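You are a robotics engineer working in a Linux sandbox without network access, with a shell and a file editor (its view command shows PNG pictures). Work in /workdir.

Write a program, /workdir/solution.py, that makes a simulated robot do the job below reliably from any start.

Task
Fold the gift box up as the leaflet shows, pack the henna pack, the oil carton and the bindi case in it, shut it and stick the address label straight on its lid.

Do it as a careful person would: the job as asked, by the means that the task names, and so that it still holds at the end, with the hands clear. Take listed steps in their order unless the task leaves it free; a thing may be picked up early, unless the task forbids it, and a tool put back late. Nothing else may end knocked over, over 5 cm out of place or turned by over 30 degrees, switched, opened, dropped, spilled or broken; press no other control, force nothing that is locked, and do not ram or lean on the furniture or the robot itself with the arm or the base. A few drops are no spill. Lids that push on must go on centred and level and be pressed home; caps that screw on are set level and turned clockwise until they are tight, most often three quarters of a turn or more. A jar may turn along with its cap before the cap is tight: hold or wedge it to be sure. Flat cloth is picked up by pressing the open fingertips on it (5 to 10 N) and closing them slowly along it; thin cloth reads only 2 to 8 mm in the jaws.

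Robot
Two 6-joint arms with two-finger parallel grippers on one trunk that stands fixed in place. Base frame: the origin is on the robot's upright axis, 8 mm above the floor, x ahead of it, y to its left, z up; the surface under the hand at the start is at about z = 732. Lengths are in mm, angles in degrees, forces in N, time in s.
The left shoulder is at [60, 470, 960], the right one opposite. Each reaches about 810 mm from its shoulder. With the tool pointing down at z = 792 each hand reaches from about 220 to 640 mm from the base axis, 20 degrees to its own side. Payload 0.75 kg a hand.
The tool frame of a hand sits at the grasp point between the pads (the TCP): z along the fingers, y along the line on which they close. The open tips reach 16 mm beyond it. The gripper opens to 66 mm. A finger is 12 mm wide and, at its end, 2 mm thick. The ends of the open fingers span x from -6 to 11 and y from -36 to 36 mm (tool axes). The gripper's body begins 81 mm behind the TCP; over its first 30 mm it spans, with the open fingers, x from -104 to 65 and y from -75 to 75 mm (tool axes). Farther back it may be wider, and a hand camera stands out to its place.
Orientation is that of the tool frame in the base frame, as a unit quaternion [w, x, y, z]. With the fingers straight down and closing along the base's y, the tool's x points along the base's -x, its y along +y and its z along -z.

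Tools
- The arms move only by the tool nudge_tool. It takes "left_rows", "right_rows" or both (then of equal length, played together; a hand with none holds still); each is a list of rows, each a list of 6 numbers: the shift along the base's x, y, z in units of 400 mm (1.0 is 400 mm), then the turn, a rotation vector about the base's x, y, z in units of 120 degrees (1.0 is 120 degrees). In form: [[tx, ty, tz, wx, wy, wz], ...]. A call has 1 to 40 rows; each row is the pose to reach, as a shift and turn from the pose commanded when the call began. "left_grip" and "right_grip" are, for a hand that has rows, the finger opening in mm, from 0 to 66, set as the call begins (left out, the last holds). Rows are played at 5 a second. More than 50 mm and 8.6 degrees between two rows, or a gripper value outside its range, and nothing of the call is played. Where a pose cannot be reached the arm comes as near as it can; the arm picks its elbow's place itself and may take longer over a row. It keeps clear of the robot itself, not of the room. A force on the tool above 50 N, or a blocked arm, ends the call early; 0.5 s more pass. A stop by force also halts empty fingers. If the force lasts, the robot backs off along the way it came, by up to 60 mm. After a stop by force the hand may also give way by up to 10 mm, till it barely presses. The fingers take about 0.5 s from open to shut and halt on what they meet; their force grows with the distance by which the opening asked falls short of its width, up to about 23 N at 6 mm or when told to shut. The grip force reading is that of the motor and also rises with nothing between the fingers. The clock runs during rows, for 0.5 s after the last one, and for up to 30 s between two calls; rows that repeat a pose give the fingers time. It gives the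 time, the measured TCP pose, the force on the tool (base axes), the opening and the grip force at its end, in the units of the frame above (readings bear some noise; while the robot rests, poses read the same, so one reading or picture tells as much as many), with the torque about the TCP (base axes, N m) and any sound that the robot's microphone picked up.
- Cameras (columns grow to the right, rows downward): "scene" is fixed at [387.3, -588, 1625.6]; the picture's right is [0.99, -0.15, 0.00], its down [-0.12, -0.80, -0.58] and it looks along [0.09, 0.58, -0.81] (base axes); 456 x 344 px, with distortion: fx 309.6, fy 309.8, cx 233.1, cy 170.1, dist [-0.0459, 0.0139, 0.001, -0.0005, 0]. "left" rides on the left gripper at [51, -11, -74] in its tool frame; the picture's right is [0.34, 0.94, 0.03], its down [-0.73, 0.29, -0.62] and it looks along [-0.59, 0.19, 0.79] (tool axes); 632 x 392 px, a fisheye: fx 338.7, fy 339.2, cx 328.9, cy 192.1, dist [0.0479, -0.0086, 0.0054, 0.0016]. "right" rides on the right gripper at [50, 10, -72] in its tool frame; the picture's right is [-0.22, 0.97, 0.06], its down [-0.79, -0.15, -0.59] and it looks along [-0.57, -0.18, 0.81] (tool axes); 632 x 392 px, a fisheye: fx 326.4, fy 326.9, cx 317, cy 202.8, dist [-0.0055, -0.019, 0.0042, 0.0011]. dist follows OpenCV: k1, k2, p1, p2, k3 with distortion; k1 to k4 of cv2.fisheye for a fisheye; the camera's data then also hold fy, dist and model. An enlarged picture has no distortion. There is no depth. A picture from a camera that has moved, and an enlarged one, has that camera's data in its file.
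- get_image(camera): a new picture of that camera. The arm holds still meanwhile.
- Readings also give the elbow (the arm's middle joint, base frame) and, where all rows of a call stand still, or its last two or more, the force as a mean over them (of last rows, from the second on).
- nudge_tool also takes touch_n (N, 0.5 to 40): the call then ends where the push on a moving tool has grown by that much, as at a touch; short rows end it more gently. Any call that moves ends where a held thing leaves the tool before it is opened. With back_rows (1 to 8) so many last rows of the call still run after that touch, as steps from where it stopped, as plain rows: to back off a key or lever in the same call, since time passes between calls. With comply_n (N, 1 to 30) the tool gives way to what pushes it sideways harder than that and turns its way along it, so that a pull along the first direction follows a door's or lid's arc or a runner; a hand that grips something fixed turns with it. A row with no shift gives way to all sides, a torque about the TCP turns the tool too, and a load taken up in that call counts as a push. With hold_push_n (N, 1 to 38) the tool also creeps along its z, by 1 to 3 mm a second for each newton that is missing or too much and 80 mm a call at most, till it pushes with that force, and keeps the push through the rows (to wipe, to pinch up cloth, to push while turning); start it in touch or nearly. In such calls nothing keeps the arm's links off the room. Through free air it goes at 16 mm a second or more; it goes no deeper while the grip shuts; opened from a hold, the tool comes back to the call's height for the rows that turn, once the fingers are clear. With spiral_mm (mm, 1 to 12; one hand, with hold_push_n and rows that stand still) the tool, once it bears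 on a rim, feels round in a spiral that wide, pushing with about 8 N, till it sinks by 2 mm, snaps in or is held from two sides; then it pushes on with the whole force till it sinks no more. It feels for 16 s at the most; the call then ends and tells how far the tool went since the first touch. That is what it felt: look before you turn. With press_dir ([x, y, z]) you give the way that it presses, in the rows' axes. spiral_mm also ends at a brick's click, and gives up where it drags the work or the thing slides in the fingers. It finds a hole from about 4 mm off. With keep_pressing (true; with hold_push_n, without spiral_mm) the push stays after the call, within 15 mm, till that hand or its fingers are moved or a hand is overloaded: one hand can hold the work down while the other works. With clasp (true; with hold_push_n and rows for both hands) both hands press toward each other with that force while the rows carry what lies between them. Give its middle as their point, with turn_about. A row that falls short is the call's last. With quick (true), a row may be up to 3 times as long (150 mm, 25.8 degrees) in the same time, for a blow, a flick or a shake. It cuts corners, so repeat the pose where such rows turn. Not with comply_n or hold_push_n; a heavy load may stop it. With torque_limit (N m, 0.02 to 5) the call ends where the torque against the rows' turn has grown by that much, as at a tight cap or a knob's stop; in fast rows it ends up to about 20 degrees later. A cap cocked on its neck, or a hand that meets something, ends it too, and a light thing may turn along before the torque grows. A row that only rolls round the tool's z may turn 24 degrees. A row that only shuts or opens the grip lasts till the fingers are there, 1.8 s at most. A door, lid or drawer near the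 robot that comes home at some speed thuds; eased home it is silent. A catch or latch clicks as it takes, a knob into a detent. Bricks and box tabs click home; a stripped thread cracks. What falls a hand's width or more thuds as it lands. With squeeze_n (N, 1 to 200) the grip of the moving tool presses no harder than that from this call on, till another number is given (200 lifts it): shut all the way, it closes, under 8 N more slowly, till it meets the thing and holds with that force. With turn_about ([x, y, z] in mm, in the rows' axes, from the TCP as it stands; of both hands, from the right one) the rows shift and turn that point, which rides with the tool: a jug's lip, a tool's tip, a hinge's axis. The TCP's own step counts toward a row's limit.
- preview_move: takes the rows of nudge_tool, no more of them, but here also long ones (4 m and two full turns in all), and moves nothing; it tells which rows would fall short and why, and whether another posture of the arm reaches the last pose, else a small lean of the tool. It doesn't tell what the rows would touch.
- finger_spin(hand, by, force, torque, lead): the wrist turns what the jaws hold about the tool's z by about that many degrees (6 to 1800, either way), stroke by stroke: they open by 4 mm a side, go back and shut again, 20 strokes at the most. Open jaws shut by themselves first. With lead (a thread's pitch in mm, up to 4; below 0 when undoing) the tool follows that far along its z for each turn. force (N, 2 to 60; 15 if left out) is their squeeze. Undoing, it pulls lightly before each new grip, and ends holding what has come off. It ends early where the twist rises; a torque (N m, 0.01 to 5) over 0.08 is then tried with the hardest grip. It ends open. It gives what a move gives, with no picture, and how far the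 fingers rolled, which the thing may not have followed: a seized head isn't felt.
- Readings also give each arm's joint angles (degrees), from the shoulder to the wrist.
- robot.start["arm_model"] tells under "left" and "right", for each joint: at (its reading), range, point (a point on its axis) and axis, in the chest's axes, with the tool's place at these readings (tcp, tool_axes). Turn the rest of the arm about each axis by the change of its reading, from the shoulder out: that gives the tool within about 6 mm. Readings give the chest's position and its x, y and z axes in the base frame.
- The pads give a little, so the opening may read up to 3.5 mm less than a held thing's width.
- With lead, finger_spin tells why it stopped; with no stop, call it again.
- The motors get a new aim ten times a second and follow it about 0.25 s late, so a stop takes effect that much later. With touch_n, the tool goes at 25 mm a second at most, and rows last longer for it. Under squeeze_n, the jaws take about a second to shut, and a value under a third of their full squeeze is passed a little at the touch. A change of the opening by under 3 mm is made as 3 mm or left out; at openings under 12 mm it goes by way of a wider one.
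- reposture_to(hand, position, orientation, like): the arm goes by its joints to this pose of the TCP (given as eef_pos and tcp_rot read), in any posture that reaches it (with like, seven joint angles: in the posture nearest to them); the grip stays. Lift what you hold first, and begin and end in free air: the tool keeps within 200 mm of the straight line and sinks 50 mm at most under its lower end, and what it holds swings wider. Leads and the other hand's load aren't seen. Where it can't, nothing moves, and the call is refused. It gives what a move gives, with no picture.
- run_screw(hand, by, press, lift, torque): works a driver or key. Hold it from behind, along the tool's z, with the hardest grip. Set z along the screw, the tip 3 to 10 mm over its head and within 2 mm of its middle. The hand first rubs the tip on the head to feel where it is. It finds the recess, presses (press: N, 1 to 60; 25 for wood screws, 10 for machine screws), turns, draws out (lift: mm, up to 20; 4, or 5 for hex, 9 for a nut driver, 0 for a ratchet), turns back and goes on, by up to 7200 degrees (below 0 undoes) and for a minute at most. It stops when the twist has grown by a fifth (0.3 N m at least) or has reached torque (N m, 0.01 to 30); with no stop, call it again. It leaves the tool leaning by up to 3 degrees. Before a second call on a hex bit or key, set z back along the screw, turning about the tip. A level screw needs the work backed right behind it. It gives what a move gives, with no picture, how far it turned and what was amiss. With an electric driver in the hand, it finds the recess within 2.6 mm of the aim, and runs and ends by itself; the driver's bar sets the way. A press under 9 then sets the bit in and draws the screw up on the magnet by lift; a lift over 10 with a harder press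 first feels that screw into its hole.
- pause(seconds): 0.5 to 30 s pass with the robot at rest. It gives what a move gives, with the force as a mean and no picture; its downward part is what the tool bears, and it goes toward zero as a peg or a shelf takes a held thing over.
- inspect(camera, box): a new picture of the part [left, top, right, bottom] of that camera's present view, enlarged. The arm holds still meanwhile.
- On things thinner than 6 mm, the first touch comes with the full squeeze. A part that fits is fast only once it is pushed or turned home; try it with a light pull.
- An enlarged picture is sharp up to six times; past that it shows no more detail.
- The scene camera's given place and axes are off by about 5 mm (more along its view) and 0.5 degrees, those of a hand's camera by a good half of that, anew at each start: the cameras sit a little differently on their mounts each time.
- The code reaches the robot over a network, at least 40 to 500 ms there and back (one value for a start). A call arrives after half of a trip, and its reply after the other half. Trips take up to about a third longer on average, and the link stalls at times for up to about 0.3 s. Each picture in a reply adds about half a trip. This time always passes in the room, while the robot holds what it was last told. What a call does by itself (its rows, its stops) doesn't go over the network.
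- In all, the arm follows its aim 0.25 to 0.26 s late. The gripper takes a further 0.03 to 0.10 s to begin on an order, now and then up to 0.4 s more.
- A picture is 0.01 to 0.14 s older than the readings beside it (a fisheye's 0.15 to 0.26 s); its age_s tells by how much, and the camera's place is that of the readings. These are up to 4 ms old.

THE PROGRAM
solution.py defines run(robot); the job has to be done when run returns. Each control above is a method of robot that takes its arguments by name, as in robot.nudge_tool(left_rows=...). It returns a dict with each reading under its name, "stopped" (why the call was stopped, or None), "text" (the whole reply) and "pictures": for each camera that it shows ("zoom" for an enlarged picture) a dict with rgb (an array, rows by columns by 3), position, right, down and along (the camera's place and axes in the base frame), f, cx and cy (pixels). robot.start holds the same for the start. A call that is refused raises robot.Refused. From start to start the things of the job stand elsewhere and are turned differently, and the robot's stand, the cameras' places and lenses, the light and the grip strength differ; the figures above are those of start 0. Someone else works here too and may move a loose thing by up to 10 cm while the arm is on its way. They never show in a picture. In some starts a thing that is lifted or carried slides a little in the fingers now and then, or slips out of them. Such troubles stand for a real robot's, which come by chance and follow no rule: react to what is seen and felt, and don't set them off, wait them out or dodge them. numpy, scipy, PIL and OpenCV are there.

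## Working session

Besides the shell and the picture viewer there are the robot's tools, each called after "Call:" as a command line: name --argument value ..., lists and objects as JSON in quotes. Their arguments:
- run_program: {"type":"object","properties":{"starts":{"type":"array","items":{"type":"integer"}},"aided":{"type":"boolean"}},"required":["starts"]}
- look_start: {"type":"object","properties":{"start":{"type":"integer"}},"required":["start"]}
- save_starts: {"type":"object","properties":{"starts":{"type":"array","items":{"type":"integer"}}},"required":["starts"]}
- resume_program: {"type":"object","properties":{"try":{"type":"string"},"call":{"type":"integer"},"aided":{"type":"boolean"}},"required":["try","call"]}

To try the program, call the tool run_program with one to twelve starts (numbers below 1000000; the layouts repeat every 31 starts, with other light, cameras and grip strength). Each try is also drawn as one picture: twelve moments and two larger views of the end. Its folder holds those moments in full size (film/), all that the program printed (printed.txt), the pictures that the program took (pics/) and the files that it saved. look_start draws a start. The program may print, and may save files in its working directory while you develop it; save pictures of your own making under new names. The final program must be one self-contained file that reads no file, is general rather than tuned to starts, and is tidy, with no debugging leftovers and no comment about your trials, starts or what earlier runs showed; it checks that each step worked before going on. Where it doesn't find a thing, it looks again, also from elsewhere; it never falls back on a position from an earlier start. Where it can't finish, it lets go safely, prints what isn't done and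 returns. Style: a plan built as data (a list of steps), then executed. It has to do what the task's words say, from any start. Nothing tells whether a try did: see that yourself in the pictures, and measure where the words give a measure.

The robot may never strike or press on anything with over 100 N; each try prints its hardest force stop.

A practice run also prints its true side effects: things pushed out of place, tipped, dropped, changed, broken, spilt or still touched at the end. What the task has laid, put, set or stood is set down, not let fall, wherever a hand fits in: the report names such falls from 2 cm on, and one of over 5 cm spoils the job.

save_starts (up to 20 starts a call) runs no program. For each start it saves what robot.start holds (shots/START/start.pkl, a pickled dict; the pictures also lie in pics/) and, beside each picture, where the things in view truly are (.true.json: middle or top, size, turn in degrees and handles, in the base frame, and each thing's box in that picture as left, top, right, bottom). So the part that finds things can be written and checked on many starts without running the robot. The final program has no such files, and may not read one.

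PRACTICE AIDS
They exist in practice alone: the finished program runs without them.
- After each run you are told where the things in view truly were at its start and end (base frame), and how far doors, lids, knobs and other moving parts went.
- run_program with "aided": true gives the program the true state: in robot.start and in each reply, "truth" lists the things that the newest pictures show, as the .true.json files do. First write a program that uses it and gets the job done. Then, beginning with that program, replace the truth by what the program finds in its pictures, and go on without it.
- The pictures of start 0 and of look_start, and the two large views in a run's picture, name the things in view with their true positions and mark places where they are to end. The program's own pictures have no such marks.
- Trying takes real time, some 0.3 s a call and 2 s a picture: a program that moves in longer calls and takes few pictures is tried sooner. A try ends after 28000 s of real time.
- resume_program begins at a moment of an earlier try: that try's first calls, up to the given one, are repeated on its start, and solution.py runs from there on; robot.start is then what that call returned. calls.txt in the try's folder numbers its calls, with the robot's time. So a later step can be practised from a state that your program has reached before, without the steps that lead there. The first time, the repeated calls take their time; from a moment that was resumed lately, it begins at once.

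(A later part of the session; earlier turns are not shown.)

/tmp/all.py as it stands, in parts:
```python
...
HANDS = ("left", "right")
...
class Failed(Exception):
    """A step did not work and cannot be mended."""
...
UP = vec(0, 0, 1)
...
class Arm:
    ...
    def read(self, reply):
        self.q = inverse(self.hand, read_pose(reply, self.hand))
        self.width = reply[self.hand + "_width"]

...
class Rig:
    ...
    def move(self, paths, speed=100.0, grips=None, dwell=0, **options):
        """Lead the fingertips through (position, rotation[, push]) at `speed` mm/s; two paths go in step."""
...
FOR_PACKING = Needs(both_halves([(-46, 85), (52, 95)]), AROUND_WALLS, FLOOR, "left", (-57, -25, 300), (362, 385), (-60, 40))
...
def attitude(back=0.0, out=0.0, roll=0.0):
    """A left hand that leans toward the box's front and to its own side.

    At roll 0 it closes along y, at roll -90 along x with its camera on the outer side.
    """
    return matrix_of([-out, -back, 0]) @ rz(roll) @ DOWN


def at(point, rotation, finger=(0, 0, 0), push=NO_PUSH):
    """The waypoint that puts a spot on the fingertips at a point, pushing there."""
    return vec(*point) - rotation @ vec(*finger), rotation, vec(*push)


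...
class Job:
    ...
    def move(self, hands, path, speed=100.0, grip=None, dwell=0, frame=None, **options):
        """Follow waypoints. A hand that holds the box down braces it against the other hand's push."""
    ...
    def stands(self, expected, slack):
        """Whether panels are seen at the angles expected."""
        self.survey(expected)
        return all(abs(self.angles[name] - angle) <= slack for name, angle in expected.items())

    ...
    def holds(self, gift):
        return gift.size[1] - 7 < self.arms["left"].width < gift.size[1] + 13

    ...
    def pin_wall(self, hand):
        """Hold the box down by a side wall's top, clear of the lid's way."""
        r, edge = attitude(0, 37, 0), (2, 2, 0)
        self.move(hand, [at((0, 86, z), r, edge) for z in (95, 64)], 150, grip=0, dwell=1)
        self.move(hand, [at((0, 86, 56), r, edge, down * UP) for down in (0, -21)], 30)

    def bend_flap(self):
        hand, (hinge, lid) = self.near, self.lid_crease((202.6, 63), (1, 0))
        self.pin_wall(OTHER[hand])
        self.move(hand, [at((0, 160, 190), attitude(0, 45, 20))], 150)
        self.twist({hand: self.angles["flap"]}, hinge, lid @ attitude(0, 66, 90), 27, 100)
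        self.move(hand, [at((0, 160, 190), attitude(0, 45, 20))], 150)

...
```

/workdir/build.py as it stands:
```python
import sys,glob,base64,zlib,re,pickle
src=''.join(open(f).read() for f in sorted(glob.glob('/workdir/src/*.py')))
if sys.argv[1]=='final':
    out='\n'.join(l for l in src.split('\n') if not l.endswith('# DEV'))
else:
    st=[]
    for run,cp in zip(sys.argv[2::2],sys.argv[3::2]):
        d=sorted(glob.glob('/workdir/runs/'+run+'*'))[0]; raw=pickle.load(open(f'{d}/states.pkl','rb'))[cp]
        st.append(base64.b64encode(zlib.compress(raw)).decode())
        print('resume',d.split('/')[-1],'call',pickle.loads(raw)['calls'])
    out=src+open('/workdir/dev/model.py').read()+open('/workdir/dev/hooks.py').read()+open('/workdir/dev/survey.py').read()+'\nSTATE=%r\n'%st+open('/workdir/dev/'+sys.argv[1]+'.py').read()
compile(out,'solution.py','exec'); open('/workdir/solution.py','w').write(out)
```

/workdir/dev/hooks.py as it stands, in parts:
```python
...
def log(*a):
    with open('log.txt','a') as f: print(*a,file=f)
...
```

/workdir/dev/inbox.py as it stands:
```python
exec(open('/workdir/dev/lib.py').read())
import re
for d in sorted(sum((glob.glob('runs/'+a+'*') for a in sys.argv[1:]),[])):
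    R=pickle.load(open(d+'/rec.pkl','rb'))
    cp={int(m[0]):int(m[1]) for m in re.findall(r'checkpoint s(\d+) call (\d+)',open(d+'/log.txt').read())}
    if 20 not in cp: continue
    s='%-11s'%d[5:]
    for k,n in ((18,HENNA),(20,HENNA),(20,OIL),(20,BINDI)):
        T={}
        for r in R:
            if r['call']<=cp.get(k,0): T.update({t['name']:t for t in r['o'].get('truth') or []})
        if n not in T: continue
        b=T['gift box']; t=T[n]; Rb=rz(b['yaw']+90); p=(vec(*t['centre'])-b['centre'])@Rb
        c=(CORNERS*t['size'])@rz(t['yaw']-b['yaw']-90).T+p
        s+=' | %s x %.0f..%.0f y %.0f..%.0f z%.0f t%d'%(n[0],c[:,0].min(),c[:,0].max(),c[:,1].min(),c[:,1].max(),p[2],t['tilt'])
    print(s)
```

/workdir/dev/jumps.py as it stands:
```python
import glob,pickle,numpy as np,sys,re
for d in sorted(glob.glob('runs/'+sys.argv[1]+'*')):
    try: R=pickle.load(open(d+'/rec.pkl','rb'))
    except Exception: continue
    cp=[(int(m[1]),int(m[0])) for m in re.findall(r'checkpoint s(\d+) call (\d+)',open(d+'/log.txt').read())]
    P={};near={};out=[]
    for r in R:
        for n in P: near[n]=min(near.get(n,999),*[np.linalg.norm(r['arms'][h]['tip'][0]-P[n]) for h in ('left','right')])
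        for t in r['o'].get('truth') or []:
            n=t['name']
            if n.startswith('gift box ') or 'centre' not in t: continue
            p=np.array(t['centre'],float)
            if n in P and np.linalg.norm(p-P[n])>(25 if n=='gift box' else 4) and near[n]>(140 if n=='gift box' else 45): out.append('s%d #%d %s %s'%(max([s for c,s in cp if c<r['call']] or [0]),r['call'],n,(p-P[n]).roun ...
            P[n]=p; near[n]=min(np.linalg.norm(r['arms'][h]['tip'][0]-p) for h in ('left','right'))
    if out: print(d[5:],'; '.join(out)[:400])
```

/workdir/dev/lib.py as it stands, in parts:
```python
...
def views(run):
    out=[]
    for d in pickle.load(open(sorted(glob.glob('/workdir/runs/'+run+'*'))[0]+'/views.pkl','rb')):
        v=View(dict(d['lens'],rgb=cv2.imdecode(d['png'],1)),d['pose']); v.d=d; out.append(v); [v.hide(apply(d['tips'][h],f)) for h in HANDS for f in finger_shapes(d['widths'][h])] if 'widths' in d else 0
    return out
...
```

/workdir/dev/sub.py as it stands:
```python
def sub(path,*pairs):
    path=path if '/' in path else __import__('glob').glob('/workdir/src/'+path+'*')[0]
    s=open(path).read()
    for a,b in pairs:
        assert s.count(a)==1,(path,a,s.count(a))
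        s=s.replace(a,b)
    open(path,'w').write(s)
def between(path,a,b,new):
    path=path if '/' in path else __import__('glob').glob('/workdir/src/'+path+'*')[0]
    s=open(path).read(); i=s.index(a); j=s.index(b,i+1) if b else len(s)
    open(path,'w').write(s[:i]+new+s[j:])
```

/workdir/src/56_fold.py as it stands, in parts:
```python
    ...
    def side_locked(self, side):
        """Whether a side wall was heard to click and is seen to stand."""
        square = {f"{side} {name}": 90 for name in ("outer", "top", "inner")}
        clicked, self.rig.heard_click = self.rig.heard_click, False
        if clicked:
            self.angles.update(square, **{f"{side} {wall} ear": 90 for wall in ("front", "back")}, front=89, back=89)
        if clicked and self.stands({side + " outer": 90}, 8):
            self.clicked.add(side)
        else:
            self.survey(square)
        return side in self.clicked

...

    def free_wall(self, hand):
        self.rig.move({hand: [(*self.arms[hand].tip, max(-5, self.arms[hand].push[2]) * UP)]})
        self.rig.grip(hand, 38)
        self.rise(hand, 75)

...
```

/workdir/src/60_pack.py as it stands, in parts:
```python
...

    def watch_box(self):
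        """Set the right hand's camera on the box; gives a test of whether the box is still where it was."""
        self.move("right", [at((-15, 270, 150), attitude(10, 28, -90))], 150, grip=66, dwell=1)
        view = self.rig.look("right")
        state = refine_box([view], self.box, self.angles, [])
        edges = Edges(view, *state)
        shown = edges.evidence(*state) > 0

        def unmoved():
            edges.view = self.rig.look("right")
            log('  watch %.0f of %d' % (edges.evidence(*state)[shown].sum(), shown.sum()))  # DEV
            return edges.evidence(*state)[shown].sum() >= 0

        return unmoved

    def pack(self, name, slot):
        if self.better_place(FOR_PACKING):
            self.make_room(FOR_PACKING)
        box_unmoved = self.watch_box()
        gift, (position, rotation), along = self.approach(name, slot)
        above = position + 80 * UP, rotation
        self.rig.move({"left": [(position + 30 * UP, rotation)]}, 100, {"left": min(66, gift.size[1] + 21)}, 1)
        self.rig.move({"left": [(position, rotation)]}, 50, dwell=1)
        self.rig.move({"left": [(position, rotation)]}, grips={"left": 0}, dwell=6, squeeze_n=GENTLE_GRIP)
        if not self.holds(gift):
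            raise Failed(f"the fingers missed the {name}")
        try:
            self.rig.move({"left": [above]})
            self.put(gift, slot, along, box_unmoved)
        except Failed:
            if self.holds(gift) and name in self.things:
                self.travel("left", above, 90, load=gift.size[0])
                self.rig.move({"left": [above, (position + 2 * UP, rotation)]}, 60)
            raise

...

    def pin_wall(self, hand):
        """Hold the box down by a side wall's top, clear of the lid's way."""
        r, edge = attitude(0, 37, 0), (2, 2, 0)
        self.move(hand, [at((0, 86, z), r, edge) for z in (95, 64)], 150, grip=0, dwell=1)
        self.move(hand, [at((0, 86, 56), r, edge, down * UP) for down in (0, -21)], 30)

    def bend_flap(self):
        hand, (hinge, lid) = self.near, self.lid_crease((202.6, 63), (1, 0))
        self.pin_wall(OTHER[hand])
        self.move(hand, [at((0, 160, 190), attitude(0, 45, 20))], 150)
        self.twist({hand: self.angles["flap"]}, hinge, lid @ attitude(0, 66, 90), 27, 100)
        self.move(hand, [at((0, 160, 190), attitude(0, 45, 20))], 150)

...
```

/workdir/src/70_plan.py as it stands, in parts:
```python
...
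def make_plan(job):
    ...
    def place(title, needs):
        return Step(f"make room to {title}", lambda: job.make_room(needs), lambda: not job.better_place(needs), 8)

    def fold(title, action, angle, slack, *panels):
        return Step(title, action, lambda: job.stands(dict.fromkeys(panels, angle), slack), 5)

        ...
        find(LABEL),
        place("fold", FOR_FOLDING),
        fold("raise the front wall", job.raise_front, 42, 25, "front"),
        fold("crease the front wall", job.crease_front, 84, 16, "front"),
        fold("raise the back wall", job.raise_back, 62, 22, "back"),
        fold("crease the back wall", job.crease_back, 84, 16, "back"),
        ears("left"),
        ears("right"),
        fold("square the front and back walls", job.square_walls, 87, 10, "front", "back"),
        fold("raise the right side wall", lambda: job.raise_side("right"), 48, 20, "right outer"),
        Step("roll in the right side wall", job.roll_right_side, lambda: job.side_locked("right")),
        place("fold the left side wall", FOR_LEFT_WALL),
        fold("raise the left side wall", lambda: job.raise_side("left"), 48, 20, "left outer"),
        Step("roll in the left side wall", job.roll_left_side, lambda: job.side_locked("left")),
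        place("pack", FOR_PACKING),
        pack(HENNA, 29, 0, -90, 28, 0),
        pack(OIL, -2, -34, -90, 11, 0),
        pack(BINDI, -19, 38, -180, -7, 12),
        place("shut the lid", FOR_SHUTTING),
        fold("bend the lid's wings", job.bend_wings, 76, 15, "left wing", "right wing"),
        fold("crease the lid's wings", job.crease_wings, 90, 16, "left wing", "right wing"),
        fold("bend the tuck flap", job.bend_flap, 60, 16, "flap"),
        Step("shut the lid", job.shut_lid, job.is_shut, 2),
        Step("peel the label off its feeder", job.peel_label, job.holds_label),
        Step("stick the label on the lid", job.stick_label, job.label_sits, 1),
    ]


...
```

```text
truly, at the start (base frame, mm): gift box middle [373.0, 26.0, 741.0], turned -101.0 degrees; henna pack middle [505.0, 242.0, 756.0], turned -20.0 degrees; gift box inside top [377.0, 25.0, 743.0], turned -101.0 degrees; oil carton middle [501.0, 334.0, 759.0], turned 65.0 degrees; bindi case middle [537.0, 418.0, 755.0], turned -166.0 degrees; address label middle [471.0, -363.0, 815.0], turned -122.0 degrees; gift box left inner wall middle [407.0, 196.0, 741.0], turned to -0.0 degrees (shut 90.0, open 0.0); gift board middle [514.0, 336.0, 744.0], turned 170.0 degrees; gift box left wall top middle [401.0, 168.0, 741.0], turned to -0.0 degrees (shut 90.0, open 0.0); gift box left outer wall middle [395.0, 139.0, 741.0], turned to -0.0 degrees (shut 90.0, open 0.0); gift box left front ear middle [318.0, 146.0, 741.0], turned to -0.0 degrees (shut 90.0, open 0.0); gift box right front ear middle [277.0, -65.0, 741.0], turned to -0.0 degrees (shut 90.0, open 0.0); gift box front wall middle [297.0, 41.0, 741.0], turned to 0.0 degrees (shut 90.0, open 0.0); gift box right outer wall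 middle [351.0, -87.0, 741.0], turned to -0.0 degrees (shut 90.0, open 0.0); gift box left back ear middle [469.0, 116.0, 741.0], turned to 0.0 degrees (shut 90.0, open 0.0); gift box right wall top middle [345.0, -116.0, 741.0], turned to -0.0 degrees (shut 90.0, open 0.0)
truly, at the end (base frame, mm): gift box middle [389.0, -3.0, 741.0], turned -88.0 degrees; address label middle [391.0, -4.0, 794.0], turned -88.0 degrees; label feeder middle [508.0, -387.0, 777.0], turned -122.0 degrees; gift board middle [514.0, 336.0, 744.0], turned 170.0 degrees; gift box right wall top middle [392.0, -88.0, 794.0], turned to 92.0 degrees (shut 90.0, open 0.0); gift box left wall top middle [386.0, 82.0, 794.0], turned to 92.2 degrees (shut 90.0, open 0.0); gift box right front ear middle [363.0, -90.0, 767.0], turned to 89.4 degrees (shut 90.0, open 0.0); gift box right outer wall middle [392.0, -92.0, 768.0], turned to 89.5 degrees (shut 90.0, open 0.0); gift box left outer wall middle [385.0, 85.0, 768.0], turned to 89.5 degrees (shut 90.0, open 0.0); gift box right inner wall middle [392.0, -85.0, 768.0], turned to 87.3 degrees (shut 90.0, open 0.0); gift box right lid wing middle [393.0, -81.0, 773.0], turned to 88.8 degrees (shut 90.0, open 0.0); gift box left inner wall middle [386.0, 78.0, 768.0], turned to 87.0 degrees (shut 90.0, open 0.0); gift box left lid wing middle [387.0, 74.0, 773.0], turned to 88.8 degrees (shut 90.0, open 0.0); gift box lid middle [389.0, -3.0, 792.0], turned to 91.5 degrees (shut 90.0, open 0.0)
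truly, parts that move: gift box left inner wall turns from 90 (shut) to 0 (open) degrees: -0 at the start, -0 to 107.9 on the way, 87 at the end; gift box left wall top turns from 90 (shut) to 0 (open) degrees: -0 at the start, -0.5 to 98.8 on the way, 92.2 at the end; gift box left outer wall turns from 90 (shut) to 0 (open) degrees: -0 at the start, -0.1 to 90.5 on the way, 89.5 at the end; gift box left front ear turns from 90 (shut) to 0 (open) degrees: -0 at the start, -4.8 to 159.8 on the way, 89.5 at the end; gift box right front ear turns from 90 (shut) to 0 (open) degrees: -0 at the start, -4.8 to 160.7 on the way, 89.4 at the end; gift box front wall turns from 90 (shut) to 0 (open) degrees: 0 at the start, 0 to 136.9 on the way, 89.3 at the end; gift box right outer wall turns from 90 (shut) to 0 (open) degrees: -0 at the start, -0 to 91.7 on the way, 89.5 at the end; gift box left back ear turns from 90 (shut) to 0 (open) degrees: 0 at the start, -4.4 to 151.3 on the way, 89.4 at the end
OK

start 74: the program ran to its end; ended at 1457 s after 652 calls; force stops 0; side effects: none; picture: runs/095_start74/film.png
truly, at the start (base frame, mm): gift box middle [324.0, -16.0, 744.0], turned -91.0 degrees; henna pack middle [565.0, 366.0, 758.0], turned 132.0 degrees; gift box inside top [328.0, -16.0, 745.0], turned -91.0 degrees; oil carton middle [484.0, 341.0, 762.0], turned -70.0 degrees; bindi case middle [451.0, 245.0, 758.0], turned -143.0 degrees; address label middle [367.0, -391.0, 818.0], turned -120.0 degrees; gift box right outer wall middle [322.0, -131.0, 744.0], turned to -0.0 degrees (shut 90.0, open 0.0); gift box right wall top middle [322.0, -160.0, 744.0], turned to -0.0 degrees (shut 90.0, open 0.0); gift box left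 inner wall middle [326.0, 158.0, 744.0], turned to -0.0 degrees (shut 90.0, open 0.0); gift box right back ear middle [399.0, -124.0, 744.0], turned to 0.0 degrees (shut 90.0, open 0.0); gift box right inner wall middle [321.0, -189.0, 744.0], turned to -0.0 degrees (shut 90.0, open 0.0); gift box right front ear middle [246.0, -122.0, 744.0], turned to -0.0 degrees (shut 90.0, open 0.0); gift box back wall middle [402.0, -17.0, 744.0], turned to -0.0 degrees (shut 90.0, open 0.0); gift board middle [501.0, 317.0, 746.0], turned -43.0 degrees; gift box left wall top middle [326.0, 129.0, 744.0], turned to -0.0 degrees (shut 90.0, open 0.0); gift box front wall middle [246.0, -15.0, 744.0], turned to 0.0 degrees (shut 90.0, open 0.0)
truly, at the end (base frame, mm): gift box middle [378.0, 5.0, 744.0], turned -90.0 degrees; address label middle [378.0, 7.0, 796.0], turned -91.0 degrees; label feeder middle [405.0, -413.0, 780.0], turned -120.0 degrees; gift board middle [501.0, 317.0, 746.0], turned -43.0 degrees; gift box left wall top middle [378.0, 90.0, 797.0], turned to 84.3 degrees (shut 90.0, open 0.0); gift box right wall top middle [377.0, -80.0, 797.0], turned to 86.0 degrees (shut 90.0, open 0.0); gift box left outer wall middle [378.0, 94.0, 771.0], turned to 89.5 degrees (shut 90.0, open 0.0); gift box right outer wall middle [377.0, -84.0, 771.0], turned to 89.5 degrees (shut 90.0, open 0.0); gift box right front ear middle [348.0, -80.0, 769.0], turned to 89.4 degrees (shut 90.0, open 0.0); gift box left inner wall middle [378.0, 86.0, 772.0], turned to 94.8 degrees (shut 90.0, open 0.0); gift box left lid wing middle [379.0, 82.0, 775.0], turned to 88.8 degrees (shut 90.0, open 0.0); gift box right inner wall middle [377.0, -76.0, 772.0], turned to 93.2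 degrees (shut 90.0, open 0.0); gift box right lid wing middle [378.0, -72.0, 775.0], turned to 88.8 degrees (shut 90.0, open 0.0); gift box lid middle [378.0, 5.0, 795.0], turned to 91.5 degrees (shut 90.0, open 0.0)
truly, parts that move: gift box right outer wall turns from 90 (shut) to 0 (open) degrees: -0 at the start, -0.9 to 92.3 on the way, 89.5 at the end; gift box right wall top turns from 90 (shut) to 0 (open) degrees: -0 at the start, -0 to 96.6 on the way, 86 at the end; gift box left inner wall turns from 90 (shut) to 0 (open) degrees: -0 at the start, -0 to 111.4 on the way, 94.8 at the end; gift box right back ear turns from 90 (shut) to 0 (open) degrees: 0 at the start, -0.9 to 151 on the way, 89.4 at the end; gift box right inner wall turns from 90 (shut) to 0 (open) degrees: -0 at the start, -0 to 113.3 on the way, 93.2 at the end; gift box right front ear turns from 90 (shut) to 0 (open) degrees: -0 at the start, -4.3 to 160.3 on the way, 89.4 at the end; gift box back wall turns from 90 (shut) to 0 (open) degrees: -0 at the start, -0 to 110.2 on the way, 91.2 at the end; gift box left wall top turns from 90 (shut) to 0 (open) degrees: -0 at the start, -0.5 to 98.6 on the way, 84.3 at the end
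OK

start 76: the program ran to its end; ended at 1590 s after 651 calls; force stops 0; side effects: none; picture: runs/095_start76/film.png
truly, at the start (base frame, mm): gift box middle [341.0, -29.0, 750.0], turned -71.0 degrees; henna pack middle [282.0, 467.0, 766.0], turned 71.0 degrees; gift box inside top [345.0, -28.0, 752.0], turned -71.0 degrees; oil carton middle [354.0, 431.0, 768.0], turned -33.0 degrees; bindi case middle [417.0, 366.0, 764.0], turned -45.0 degrees; address label middle [436.0, -293.0, 824.0], turned -54.0 degrees; gift box front wall middle [268.0, -54.0, 750.0], turned to 0.0 degrees (shut 90.0, open 0.0); gift box left front ear middle [234.0, 48.0, 750.0], turned to -0.0 degrees (shut 90.0, open 0.0); gift board middle [358.0, 420.0, 753.0], turned 58.0 degrees; gift box left outer wall middle [304.0, 80.0, 750.0], turned to -0.0 degrees (shut 90.0, open 0.0); gift box left wall top middle [294.0, 108.0, 750.0], turned to -0.0 degrees (shut 90.0, open 0.0); gift box back wall middle [415.0, -4.0, 750.0], turned to -0.0 degrees (shut 90.0, open 0.0); gift box left back ear middle [379.0, 97.0, 750.0], turned to 0.0 degrees (shut 90.0, open 0.0); gift box left inner wall middle [285.0, 136.0, 750.0], turned to -0.0 degrees (shut 90.0, open 0.0); gift box right front ear middle [303.0, -155.0, 750.0], turned to -0.0 degrees (shut 90.0, open 0.0); gift box right outer wall middle [378.0, -138.0, 750.0], turned to -0.0 degrees (shut 90.0, open 0.0)
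truly, at the end (base frame, mm): address label middle [389.0, 31.0, 803.0], turned -87.0 degrees; gift board middle [358.0, 420.0, 753.0], turned 58.0 degrees; label feeder middle [472.0, -267.0, 786.0], turned -54.0 degrees; gift box left wall top middle [381.0, 117.0, 804.0], turned to 80.6 degrees (shut 90.0, open 0.0); gift box left outer wall middle [381.0, 121.0, 777.0], turned to 89.5 degrees (shut 90.0, open 0.0); gift box left front ear middle [352.0, 116.0, 776.0], turned to 89.4 degrees (shut 90.0, open 0.0); gift box left inner wall middle [381.0, 113.0, 779.0], turned to 98.5 degrees (shut 90.0, open 0.0); gift box left lid wing middle [382.0, 109.0, 782.0], turned to 88.8 degrees (shut 90.0, open 0.0); gift box right wall top middle [390.0, -53.0, 803.0], turned to 94.7 degrees (shut 90.0, open 0.0); gift box right outer wall middle [390.0, -56.0, 777.0], turned to 89.5 degrees (shut 90.0, open 0.0); gift box right inner wall middle [390.0, -49.0, 777.0], turned to 84.5 degrees (shut 90.0, open 0.0); gift box right lid wing middle [390.0, -45.0, 782.0], turned to 88.8 degrees (shut 90.0, open 0.0); gift box lid middle [386.0, 32.0, 801.0], turned to 91.5 degrees (shut 90.0, open 0.0); gift box front wall middle [334.0, 29.0, 777.0], turned to 89.3 degrees (shut 90.0, open 0.0); gift box tuck flap middle [337.0, 30.0, 776.0], turned to 88.0 degrees (shut 90.0, open 0.0); gift box back wall middle [436.0, 35.0, 777.0], turned to 91.2 degrees (shut 90.0, open 0.0)
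truly, parts that move: gift box front wall turns from 90 (shut) to 0 (open) degrees: 0 at the start, 0 to 137.6 on the way, 89.3 at the end; gift box left front ear turns from 90 (shut) to 0 (open) degrees: -0 at the start, -6.1 to 158.8 on the way, 89.4 at the end; gift box left outer wall turns from 90 (shut) to 0 (open) degrees: -0 at the start, -0 to 90.5 on the way, 89.5 at the end; gift box left wall top turns from 90 (shut) to 0 (open) degrees: -0 at the start, -0.4 to 98.4 on the way, 80.6 at the end; gift box back wall turns from 90 (shut) to 0 (open) degrees: -0 at the start, -0 to 110.2 on the way, 91.2 at the end; gift box left back ear turns from 90 (shut) to 0 (open) degrees: 0 at the start, -0.9 to 154.7 on the way, 89.5 at the end; gift box left inner wall turns from 90 (shut) to 0 (open) degrees: -0 at the start, -0.2 to 109.9 on the way, 98.5 at the end; gift box right front ear turns from 90 (shut) to 0 (open) degrees: -0 at the start, -6.1 to 160.7 on the way, 89.4 at the end
OK
```

```bash
cd /workdir && ./S 095
```

```text
== 095_start39 s27 call 641 t 1353 cpu 86
CHECK FAILED raise the front wall
== 095_start45 s27 call 712 t 1659 cpu 98
CHECK FAILED make room to fold
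CHECK FAILED make room to fold
CHECK FAILED make room to fold
CHECK FAILED make room to fold
== 095_start66 s27 call 693 t 1532 cpu 94
CHECK FAILED raise the front wall
== 095_start67 s27 call 693 t 1655 cpu 95
CHECK FAILED make room to fold
CHECK FAILED raise the front wall
== 095_start68 s27 call 683 t 1505 cpu 94
CHECK FAILED make room to fold
CHECK FAILED raise the front wall
== 095_start69 s27 call 666 t 1441 cpu 86
CHECK FAILED pack the henna pack
== 095_start70 s27 call 646 t 1445 cpu 86
== 095_start71 s27 call 629 t 1430 cpu 83
== 095_start72 s27 call 672 t 1512 cpu 88
CHECK FAILED make room to fold
== 095_start73 s27 call 636 t 1362 cpu 83
== 095_start74 s27 call 648 t 1445 cpu 89
CHECK FAILED square the front and back walls
== 095_start76 s27 call 648 t 1583 cpu 86
CHECK FAILED make room to fold
22:58
```

```bash
cd /workdir; cat > dev/margins.py <<'EOF'
import re,glob,sys,collections,numpy as np
W={4:['F'],5:['F'],6:['B'],7:['B'],8:['Lfe','Lbe'],9:['Rfe','Rbe'],10:['F','B'],11:['Ro'],12:['Ro'],14:['Lo'],15:['Lo'],21:['Lw','Rw'],22:['Lw','Rw'],23:['flap'],24:['lid']}
D=collections.defaultdict(list); X=collections.defaultdict(list)
for a in sys.argv[1:]:
  for d in sorted(glob.glob('runs/'+a+'*')):
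    step=0
    for l in open(d+'/log.txt'):
        if l.startswith('####'): step=int(l.split()[1])
        if l.startswith('  seen') and step in W:
            for k in W[step]:
                m=re.search(r' %s (-?\d+)/(-?\d+)'%k,l)
                if m: D[step,k].append((int(m[1]),int(m[2])))
        for key in ('  packed','  label [','  in hand','  hover','  watch'):
            if l.startswith(key):
                if key=='  watch': m=re.findall(r'-?\d+',l); X[key].append(int(m[0])/max(1,int(m[1])))
                elif key=='  hover': X[key].append(float(l.split()[-1]))
                else:
                    v=np.array(re.search(r'\[(.*?)\]',l)[1].split(),float); X[key+(l.split()[1] if key=='  packed' else '')].append(v.max() if key=='  packed' else v.mean())
for k,v in sorted(D.items()):
    v=np.array(v); s=np.sort(v[:,0]); e=v[:,0]-v[:,1]; print(k,len(v),'seen',s[:4],s[-3:],'true',v[:,1].min(),v[:,1].max(),'err',e.min(),e.max())
for k,v in X.items(): print(k,len(v),np.sort(v)[:5].round(2))
EOF
python3 dev/margins.py 087 090 095; python3 dev/inbox.py 095 | cut -c1-150 | tail -14
```

```text
(4, 'F') 45 seen [-3 -3 -2 -2] [40 41 41] true 0 41 err -4 2
(5, 'F') 34 seen [75 75 75 75] [83 83 83] true 80 82 err -7 2
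(6, 'B') 39 seen [0 0 0 0] [63 64 64] true 0 62 err -2 2
(7, 'B') 33 seen [78 78 78 79] [80 80 80] true 59 81 err -3 21
(8, 'Lbe') 33 seen [89 89 90 90] [95 95 96] true 89 155 err -64 5
(8, 'Lfe') 33 seen [93 93 93 93] [ 99  99 100] true 92 98 err -1 5
(9, 'Rbe') 33 seen [90 90 90 91] [95 95 96] true 89 154 err -60 5
(9, 'Rfe') 33 seen [93 93 95 95] [ 99 100 105] true 92 97 err 0 9
(10, 'B') 34 seen [80 80 80 80] [81 82 82] true 80 81 err -1 1
(10, 'F') 34 seen [75 78 79 80] [83 83 83] true 80 82 err -6 2
(11, 'Ro') 33 seen [49 49 50 50] [52 52 52] true 50 51 err -1 2
(12, 'Ro') 33 seen [89 89 89 89] [93 94 97] true 89 90 err -1 7
(14, 'Lo') 33 seen [48 48 48 49] [51 52 53] true 49 50 err -2 3
(15, 'Lo') 33 seen [51 89 89 89] [92 95 96] true 53 90 err -2 6
(21, 'Lw') 32 seen [71 73 73 73] [75 76 78] true 74 75 err -3 4
(21, 'Rw') 32 seen [71 72 72 72] [75 75 75] true 73 74 err -2 1
(22, 'Lw') 32 seen [76 79 82 83] [88 88 90] true 76 92 err -5 3
(22, 'Rw') 32 seen [79 81 81 82] [88 89 91] true 78 90 err -5 2
(23, 'flap') 32 seen [55 55 55 55] [58 58 60] true 55 57 err -1 4
(24, 'lid') 34 seen [83 85 86 86] [105 110 110] true 83 92 err -7 19
  hover 102 [0.  0.  0.  0.  0.4]
  watch 98 [0.84 0.84 0.86 0.87 0.87]
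  packedhenna 34 [0.   0.   0.29 0.4  0.42]
  packedoil 32 [0.54 0.6  0.7  0.79 0.79]
  packedbindi 32 [0.26 0.28 0.38 0.42 0.43]
  in hand 32 [0.22 0.24 0.26 0.76 0.8 ]
  label [ 29 [0.89 0.94 0.97 0.97 1.  ]
095_start39 | h x 14..46 y -68..58 z10 t0 | h x 18..50 y -68..57 z10 t0 | o x -14..11 y -67..-1 z12 t0 | b x -32..18 y 17..57 z9 t0
095_start45 | h x 12..46 y -59..67 z10 t0 | h x 18..50 y -58..68 z10 t0 | o x -13..13 y -76..-2 z13 t0 | b x -38..13 y 19..60 z9 t0
095_start66 | h x 2..41 y -59..68 z10 t0 | h x 15..49 y -59..67 z10 t0 | o x -33..12 y -77..2 z13 t0 | b x -33..14 y 20..57 z8 t0
095_start67 | h x 13..45 y -60..65 z10 t0 | h x 19..49 y -59..66 z10 t0 | o x -12..12 y -73..-2 z12 t0 | b x -32..18 y 19..59 z9 t0
095_start68 | h x 18..48 y -64..61 z10 t0 | h x 18..48 y -64..61 z10 t0 | o x -15..9 y -74..-4 z12 t0 | b x -34..16 y 19..59 z10 t0
095_start69 | h x 12..44 y -66..60 z10 t0 | h x 20..50 y -64..61 z10 t0 | o x -13..12 y -71..1 z12 t0 | b x -32..20 y 18..59 z9 t0
095_start70 | h x 16..48 y -64..61 z10 t0 | h x 18..48 y -65..60 z10 t0 | o x -15..7 y -63..2 z12 t0 | b x -33..17 y 19..60 z9 t0
095_start71 | h x 11..43 y -69..56 z10 t0 | h x 16..48 y -68..57 z10 t0 | o x -14..9 y -68..-2 z13 t0 | b x -35..16 y 18..59 z10 t0
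095_start72 | h x 13..45 y -64..62 z10 t0 | h x 18..50 y -64..62 z10 t0 | o x -16..10 y -71..3 z13 t0 | b x -31..19 y 19..59 z9 t0
095_start73 | h x 11..43 y -64..61 z10 t0 | h x 16..46 y -62..63 z10 t0 | o x -18..9 y -69..3 z13 t0 | b x -37..16 y 17..59 z10 t0
095_start74 | h x 12..44 y -63..62 z10 t0 | h x 17..49 y -63..62 z10 t0 | o x -16..10 y -74..2 z13 t0 | b x -32..15 y 21..59 z10 t0
095_start76 | h x 15..47 y -60..66 z10 t0 | h x 16..48 y -59..66 z10 t0 | o x -16..10 y -76..-2 z13 t0 | b x -36..16 y 16..58 z9 t0
```

```bash
cd /workdir && for s in 66 67 68; do echo == $s; ./V 095_start$s 4 4 200 | awk '/CHECK/{exit} {print}' | grep -v "| *$" | sed 's/ [LR] \[29 [^|]*w[0-9]*//' | cut -c1-150 | tail -8; done; ./V 095_start69 17 17 150 | grep -n -B9 -A3 "TROUBLE" | cut -c1-150; ./V 095_start74 10 10 150 | grep -v "| *$" | head -12
```

```text
== 66
#### 4 raise the front wall
#93 | box[365,-83,733] 
  set [1.88 1.52 0.91]
  set [-0.54  1.27  0.21]
#95 | F=12 
  miss [13.71 11.51 -7.43]
  seen [369. -87.] -4.8 err [-1.1 -0.5] 0.0 F 10/12
== 67
#### 4 raise the front wall
#119 | y0 
  set [1.2  1.43 0.06]
  set [-0.43  1.44 -0.21]
#121 | F=11 
  miss [12.95 13.06 -7.87]
  seen [372. -64.] 0.1 err [-1.4 -0.1] -0.1 F 10/11
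== 68
#### 4 raise the front wall
  set [-0.21  0.45 -0.21]
#120 | box[367,-19,736] F=11 
  miss [ 23.28  16.04 -12.16]
  seen [372. -14.] -8.4 err [-0.6  0.3] -0.0 F 10/11
8-  hover [-1.05 -0.5   0.  ] 0.7222222222222222
9-#374 L [229 366 43] e[-0.2 1.5 -0.7] F[1 -0 1] w50 |  
10-#375 L [229 366 13] e[0 1.4 0.2] F[1 0 2] w50 |  
11-#376 L [229 366 13] e[-2.4 1.6 -2.7] F[-4 1 1] w30 |  
12-#377 L [229 366 93] e[2.8 0.6 3.6] F[3 -1 1] w0 |  ['stopped in row 4 (left hand): the held thing left the tool; the comman']
13-#378 L [229 366 93] e[-1.3 0.5 -2.9] F[9 -1 -1] w0 R [-15 -270 150] e[0.5 -0.2 -2.3] F[-4 -3 -1] w66 |  
14-#379 L [-30 185 101] e[-0.6 -0.2 0.4] F[2 -4 -2] w0 |  
15-  watch 75 of 80
16-#381 L [-30 185 100] e[-1.5 0.6 -0.1] F[0 1 2] w0 |  
17:TROUBLE Traceback (most recent call last):
18-<run_path>.Failed: the henna pack slipped out of the fingers
19-#382 L [-32 186 103] e[0.2 1.4 1.2] F[3 -3 -3] w0 |  
20-#383 L [-33 186 104] e[-1.2 1.1 0.4] F[2 -2 -3] w20 |  
#### 10 square the front and back walls
#210 L [-0 58 69] e[0.3 -0.1 -0.7] F[-3 3 3] w40 | box[365,-18,744] F=74 B=74 Rfe=96 
#212 L [2 55 55] e[1.8 -1.2 6.2] F[1 -0 23] w61 | F=75 Lfe=97 Lbe=93 
#213 L [1 54 53] e[3 -0.8 7.1] F[-4 6 28] w53 | F=80 B=78 Lfe=98 Lbe=94 
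#214 L [1 54 53] e[2.2 -0.8 5.4] F[-2 3 25] w43 | F=82 B=85 Lbe=95 
#215 L [1 54 53] e[1.2 -1 3.5] F[-3 3 22] w33 | box[365,-19,744] F=84 B=91 Lbe=94 
  seen [369. -21.] -2.3 err [-0.8 -0.3] 0.1 F 75/81 B 80/81 Lw 0/-11
CHECK FAILED square the front and back walls
#226 L [-0 58 69] e[-0.8 -0.5 -0.6] F[-3 3 3] w40 | F=81 B=81 Lfe=96 Lbe=91 
#228 L [2 55 55] e[1.8 -0.5 4.8] F[1 1 25] w61 | F=83 B=82 Lfe=98 
#229 L [1 54 53] e[3 0.1 5.4] F[-3 5 28] w52 | F=90 B=86 Lbe=92 
#230 L [1 54 53] e[2.6 0.4 3.9] F[-2 5 24] w44 | F=93 B=91 Lfe=97 Lbe=91 Lo=2 
```

```bash
cd /workdir && grep -E "hover.* 0\.0$" runs/0{87,90,95}*/log.txt | cut -c1-100; for f in $(grep -lE "hover.* 0\.0$" runs/0{87,90,95}*/log.txt); do echo $f; grep -E "^####|  match|  hover" $f | grep -B1 -A2 -E "hover.* 0\.0$" | cut -c1-110; done | head -24; python3 dev/jumps.py 095 2>&1 | tail -5 | cut -c1-150
```

```text
runs/087_start38/log.txt:  hover [0. 0. 0.] 0.0
runs/087_start47/log.txt:  hover [0. 0. 0.] 0.0
runs/095_start39/log.txt:  hover [0. 0. 0.] 0.0
runs/095_start70/log.txt:  hover [0. 0. 0.] 0.0
runs/087_start38/log.txt
  match bindi case [1.   0.78 0.44 0.18] [579.14 256.52 753.56] [47.9  40.53 15.75]
  hover [0. 0. 0.] 0.0
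  match bindi case [0.75 0.68 0.32 0.28] [541.23 300.19 753.65] [48.1  38.85 15.93]
  hover [-0.76 -0.74 -0.  ] 0.5063291139240507
runs/087_start47/log.txt
  match oil carton [0.73 0.55 0.57 0.36] [518.77 161.82 762.49] [70.8  19.82 17.92]
  hover [0. 0. 0.] 0.0
  match oil carton [0.94 0.8  0.68 0.62] [465.61 171.1  763.34] [69.11 23.08 19.62]
  hover [-1.07 -0.73 -0.  ] 0.8115942028985508
runs/095_start39/log.txt
  match bindi case [1.   0.69 0.32 0.35] [566.41 370.82 766.49] [48.35 39.3  15.94]
  hover [0. 0. 0.] 0.0
  match bindi case [0.7  0.5  0.29 0.21] [504.16 336.76 766.47] [48.59 40.04 15.9 ]
  hover [-1.08  0.17 -0.  ] 1.0
runs/095_start70/log.txt
  match oil carton [0.91 0.68 0.76 0.51] [500.93 327.55 770.2 ] [63.88 19.01 22.02]
  hover [0. 0. 0.] 0.0
  match oil carton [0.39 0.3  0.23 0.15] [432.91 328.95 770.18] [68.62 19.66 21.97]
  match oil carton [0.48 0.4  0.31 0.24] [432.78 328.87 770.23] [68.58 19.54 22.06]
095_start70 s18 #413 oil carton [-9.  0.  0.]; s22 #537 oil carton [1. 0. 4.]; s22 #537 bindi case [2. 0. 4.]; s22 #538 oil carton [ 3.  2. -4.]; s22 
095_start71 s22 #522 henna pack [9. 0. 0.]; s22 #522 oil carton [9. 0. 0.]; s22 #522 bindi case [9. 0. 0.]; s22 #523 henna pack [-5.  0.  0.]; s22 #52
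095_start73 s22 #529 henna pack [7. 0. 0.]; s22 #529 oil carton [8. 0. 0.]; s22 #529 bindi case [6. 0. 0.]
095_start74 s21 #525 bindi case [-1. -4.  0.]; s22 #541 oil carton [2. 0. 4.]; s22 #541 bindi case [1. 0. 4.]; s22 #542 oil carton [ 1.  1. -4.]; s22 
095_start76 s3 #99 gift box [35. 61.  0.]; s22 #540 bindi case [1. 0. 4.]
```

```bash
cd /workdir && grep -n "def match_block" -A28 src/38_things.py | cut -c1-190; ./V 095_start70 18 18 130 | grep -v "| *$" | sed -n '3,16p'; cat > /tmp/t.py <<'EOF'
exec(open('/workdir/dev/lib.py').read())
V=pickle.load(open('/workdir/runs/095_start70/views.pkl','rb'))
import re
cp={int(m[0]):int(m[1]) for m in re.findall(r'checkpoint s(\d+) call (\d+)',open('/workdir/runs/095_start70/log.txt').read())}
W=[v for v in V if cp[18]<v['call']<cp[19] and v['cam']=='left'][2:6]
ims=[cv2.imdecode(v['png'],1)[::-1,::-1,::-1] for v in W]
cv2.imwrite('/workdir/pics/m.png',cv2.resize(np.vstack([np.hstack(ims[:2]),np.hstack(ims[2:4])]),None,fx=.8,fy=.8,interpolation=cv2.INTER_AREA))
EOF
python3 /tmp/t.py
```

```text
90:def match_block(views, name, table, near):
91-    """A thing near a place, if two views bear it out. A gift may also lie off its board, or on its side."""
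92-    size, board = USUAL_SIZES[name], USUAL_SIZES[BOARD][2]
93-    ways = {BOARD: [(size, 0)], LABEL: [(size, FEEDER_HEIGHT)]}.get(name, itertools.product((size, size[[0, 2, 1]]), (board, 0)))
94-    spread = (8, 8, 2, 0.01, 0.01, 8, 0.5, 0.5, 0.01) if name == LABEL else (6, 6, 0.01, 0.01, 0.01, 8, *(size * (0.05, 0.04, 0.02)))
95-    found = []
96-    for rank, (size, bottom) in enumerate(ways):
97-        block, shares = fit_block(views, search_block(views, name, size, table + bottom, near, 110), spread)
98-        found.append((np.sort(shares)[-2:].mean() - 0.08 * rank, block))
99-    share, block = max(found, key=lambda entry: entry[0])
100-    log('  match', name, np.array([f[0] for f in found]), block.pose[0], block.size)  # DEV
101-    return block if share > 0.55 else None
  match oil carton [0.91 0.68 0.76 0.51] [500.93 327.55 770.2 ] [63.88 19.01 22.02]
  found oil carton err [0.8 0.1 0.5] 0.7 [-1.1 -3.   0. ]
  hover [0. 0. 0.] 0.0
  match oil carton [0.39 0.3  0.23 0.15] [432.91 328.95 770.18] [68.62 19.66 21.97]
  match oil carton [0.48 0.4  0.31 0.24] [432.78 328.87 770.23] [68.58 19.54 22.06]
  match oil carton [0.86 0.71 0.7  0.55] [434.61 330.7  770.09] [62.55 19.22 21.79]
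  found oil carton err [0.5 0.4 0.4] 0.1 [-2.4 -2.8 -0.2]
  hover [-0.53 -0.66 -0.  ] 0.8985507246376812
  watch 125 of 128
#448 L [-2 -34 14] e[-1.7 0.1 0.8] F[-3 7 1] w22 | box[368,25,752] t1 
#449 L [-2 -34 14] e[-0.3 -1 0.9] F[-3 4 1] w34 | box[368,25,751] t0 lid=-2 
#450 L [-9 -34 49] e[0 2 -3.7] F[3 -7 -2] w34 | box[367,26,751] 
  seen [374.  20.] 2.4 err [0.5 0.5] 0.4 Rw 0/-9
  packed oil carton [0.28 0.52 0.54]
```

View /workdir/pics/m.png

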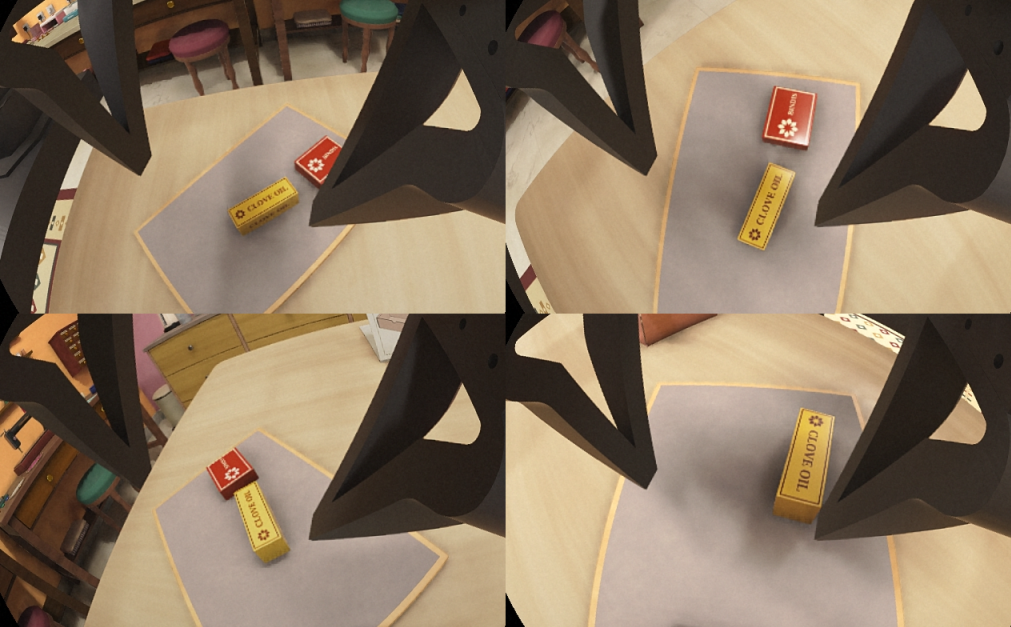

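```bash
cd /workdir && cat > /tmp/p.py <<'EOF'
exec(open('/workdir/dev/sub.py').read())
sub('56',('self.stands({side + " outer": 90}, 8)','self.stands({side + " outer": 90}, 13)'),
('''    def free_wall(self, hand):''','''    def pin_wall(self, hands, force=21.0):
        """Press on a finished side wall's top, clear of the lid's way."""
        r, edge = attitude(0, 37, 0), (2, 2, 0)
        self.move(hands, [at((0, 86, z), r, edge) for z in (95, 64)], 150, grip=0, dwell=1)
        self.move(hands, [at((0, 86, 56), r, edge, down * UP) for down in (0, -force)], 30)

    def free_wall(self, hand):'''))
between('60','    def pin_wall(self, hand):','    def bend_flap(','')
sub('60',('''            self.rig.move({"left": [above]})
''','''            self.rig.move({"left": [above]})
            self.check_hold(gift)
'''),('''            if not self.holds(gift):
                del self.things[gift.name]
                raise Failed(f"the {gift.name} slipped out of the fingers")
''','''            self.check_hold(gift)
'''),('''    def watch_box(self):''','''    def check_hold(self, gift):
        if not self.holds(gift):
            del self.things[gift.name]
            raise Failed(f"the {gift.name} slipped out of the fingers")

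    def watch_box(self):'''))
sub('70',('job.square_walls, 87, 10','job.square_walls, 86, 12'),('job.crease_wings, 90, 16','job.crease_wings, 90, 17'),
('''        place("pack", FOR_PACKING),''','''        fold("press the side walls home", lambda: job.pin_wall(HANDS, 13), 90, 13, "left outer", "right outer"),
        place("pack", FOR_PACKING),'''))
EOF
python3 /tmp/p.py; ./D "[0,4,13,8]" 20; sed -i 's/^FIRST,STOP=.*/FIRST,STOP=None,{16:17}/' dev/full.py; python3 build.py full 095_start67 s16
```

```text
== 0 ['[375.  40.] 0', '[375.  40.] 0', '[375.  40.] 0', '[375.  40.] 0']
  raise_front L hands 8 rail/mount 21
== 4 ['[381. -90.] -8', '[ 363. -100.] 4', '[375.   0.] 0', '[375.   0.] 0']
  raise_front L hands 8 mount/rail 21
== 13 ['[ 387. -100.] -8', '[ 363. -100.] 0', '[363.  -5.] 0', '[363.  -5.] 0']
  raise_front L hands 8 mount/rail 21
== 8 ['[369.  20.] 4', '[369.  20.] 4', '[369.  20.] 4', '[369.  20.] 4']
  raise_front L hands 8 rail/mount 21
resume 095_start67 call 403
```

Call:
resume_program --try "095_start67" --call 403 --aided true

```text
start 67: the program ran to its end; ended at 983 s after 15 calls; force stops 0; side effects: none; picture: runs/096_start67/film.png
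truly, at the start (base frame, mm): gift box middle [305.0, -57.0, 740.0], turned -98.0 degrees; henna pack middle [422.0, 180.0, 755.0], turned -22.0 degrees; gift box inside top [309.0, -58.0, 741.0], turned -98.0 degrees; oil carton middle [404.0, 274.0, 757.0], turned 109.0 degrees; bindi case middle [434.0, 352.0, 754.0], turned 36.0 degrees; address label middle [322.0, -452.0, 813.0], turned -86.0 degrees; gift board middle [418.0, 267.0, 742.0], turned 170.0 degrees; gift box back wall middle [383.0, -68.0, 740.0], turned to -0.0 degrees (shut 90.0, open 0.0); gift box right back ear middle [366.0, -174.0, 740.0], turned to 0.0 degrees (shut 90.0, open 0.0); gift box right outer wall middle [289.0, -171.0, 740.0], turned to -0.0 degrees (shut 90.0, open 0.0); gift box left inner wall middle [330.0, 115.0, 740.0], turned to -0.0 degrees (shut 90.0, open 0.0); gift box right wall top middle [285.0, -200.0, 740.0], turned to -0.0 degrees (shut 90.0, open 0.0); gift box lid middle [458.0, -79.0, 740.0], turned to -0.0 degrees (shut 90.0, open 0.0); gift box left wall top middle [326.0, 86.0, 740.0], turned to -0.0 degrees (shut 90.0, open 0.0); gift box front wall middle [228.0, -46.0, 740.0], turned to 0.0 degrees (shut 90.0, open 0.0); gift box right lid wing middle [445.0, -174.0, 740.0], turned to 0.0 degrees (shut 90.0, open 0.0)
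truly, at the end (base frame, mm): gift box middle [381.0, -82.0, 740.0], turned -92.0 degrees; henna pack middle [422.0, 180.0, 755.0], turned -22.0 degrees; gift box inside top [385.0, -82.0, 741.0], turned -92.0 degrees; oil carton middle [404.0, 274.0, 757.0], turned 109.0 degrees; bindi case middle [434.0, 352.0, 754.0], turned 36.0 degrees; address label middle [322.0, -452.0, 813.0], turned -86.0 degrees; label feeder middle [366.0, -449.0, 776.0], turned -86.0 degrees; gift box right lid wing middle [432.0, -179.0, 843.0], turned to 0.0 degrees (shut 90.0, open 0.0); gift board middle [418.0, 267.0, 742.0], turned 170.0 degrees; gift box right wall top middle [379.0, -167.0, 793.0], turned to 81.8 degrees (shut 90.0, open 0.0); gift box tuck flap middle [436.0, -83.0, 915.0], turned to 0.0 degrees (shut 90.0, open 0.0); gift box right outer wall middle [379.0, -170.0, 766.0], turned to 89.5 degrees (shut 90.0, open 0.0); gift box right front ear middle [349.0, -166.0, 765.0], turned to 89.6 degrees (shut 90.0, open 0.0); gift box right inner wall middle [379.0, -163.0, 768.0], turned to 97.3 degrees (shut 90.0, open 0.0); gift box right back ear middle [408.0, -167.0, 765.0], turned to 89.4 degrees (shut 90.0, open 0.0); gift box lid middle [434.0, -83.0, 843.0], turned to -0.5 degrees (shut 90.0, open 0.0)
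truly, parts that move: gift box back wall turns from 90 (shut) to 0 (open) degrees: -0 at the start, -0 to 112.3 on the way, 89.3 at the end; gift box right back ear turns from 90 (shut) to 0 (open) degrees: 0 at the start, -1 to 150 on the way, 89.4 at the end; gift box right outer wall turns from 90 (shut) to 0 (open) degrees: -0 at the start, -0 to 91.7 on the way, 89.5 at the end; gift box left inner wall turns from 90 (shut) to 0 (open) degrees: -0 at the start, -0 to 108.3 on the way, 98.9 at the end; gift box right wall top turns from 90 (shut) to 0 (open) degrees: -0 at the start, -0 to 98.5 on the way, 81.8 at the end; gift box lid turns from 90 (shut) to 0 (open) degrees: -0 at the start, -0.6 to 14 on the way, -0.5 at the end; gift box left wall top turns from 90 (shut) to 0 (open) degrees: -0 at the start, -0.5 to 99.3 on the way, 80.2 at the end; gift box front wall turns from 90 (shut) to 0 (open) degrees: 0 at the start, 0 to 136.9 on the way, 89.4 at the end
OK
```

```bash
cd /workdir && ./V 096 16 16 200 | head; python3 build.py final && python3 -m pyflakes solution.py 2>&1 | head; grep -nE "log\(|checkpoint|draw\(|tstate|traceback|DEV|truth|snap" solution.py | head; wc solution.py; awk '{ if (length($0)>140) c++ } END {print c, "long lines"}' solution.py
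```

```text
#### 16 press the side walls home
#404 L [2 84 65] e[0.4 0.3 -2 ] F[0 -0 2] w0 R [2 -84 65] e[-0.6 -0.7 0.3] F[0 0 2] w0 | box[381,-82,740] y-2 t0 F=89 B=89 Lfe=89 Lbe=89 Lo=90 Lt=80 Li=99 Lw=-12 Rfe=89 Rbe=89 Ro=90 Rt=82 Ri=97 
#405 L [2 84 57] e[0.7 -0.3 -0.6] F[5 -3 11] w0 R [2 -84 57] e[-2.2 -0.7 -2.9] F[2 -1 16] w0 | Rfe=90 Rbe=90 
  seen [381. -82.] -1.1 err [-1.9  0.5] -0.1 Lw 0/-12 Lo 88/90 Lt 90/80 Li 90/99 Ro 89/90 Rt 90/82 Ri 90/97
== checkpoint s17 call 415 t 970 cpu 4 box[381, -82, 740] y-2 t0 F=89? B=89? Lfe=89 Lbe=89? Lo=90 Lt=80 Li=99 Lw=-12 Rfe=90 Rbe=89? Ro=90 Rt=82 Ri=97
  snap 1 end box[381, -82, 740] y-2 t0 F=89? B=89? Lfe=89 Lbe=89? Lo=90 Lt=80 Li=99 Lw=-12 Rfe=90 Rbe=89? Ro=90 Rt=82 Ri=97
#417 L [-60 460 262] e[0.1 0.5 2.2] F[4 -2 2] w66 | Rbe=89 
#418 R [-45 -299 262] e[0.1 0.3 1.3] F[4 1 1] w66 |  
END box[381, -82, 740] y-2 t0 F=89? B=89? Lfe=89? Lbe=89? Lo=90? Lt=80? Li=99? Lw=-12? Rfe=90 Rbe=89 Ro=90 Rt=82 Ri=97
python3.13: No module named pyflakes
436:        pink = np.log(self.smooth() + 12) @ np.float32([0.3, -1, 0.7])
443:        tint = np.log(self.smooth() + 12) @ np.float32([[1, 0], [-1, -1], [0, 1]])
718:    levels = np.log(view.smooth() + 12)
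732:    levels = np.where(view.fingers, np.nan, np.moveaxis(np.log(view.smooth() + 12), -1, 0))
 1861 11658 94915 solution.py
5 long lines
```

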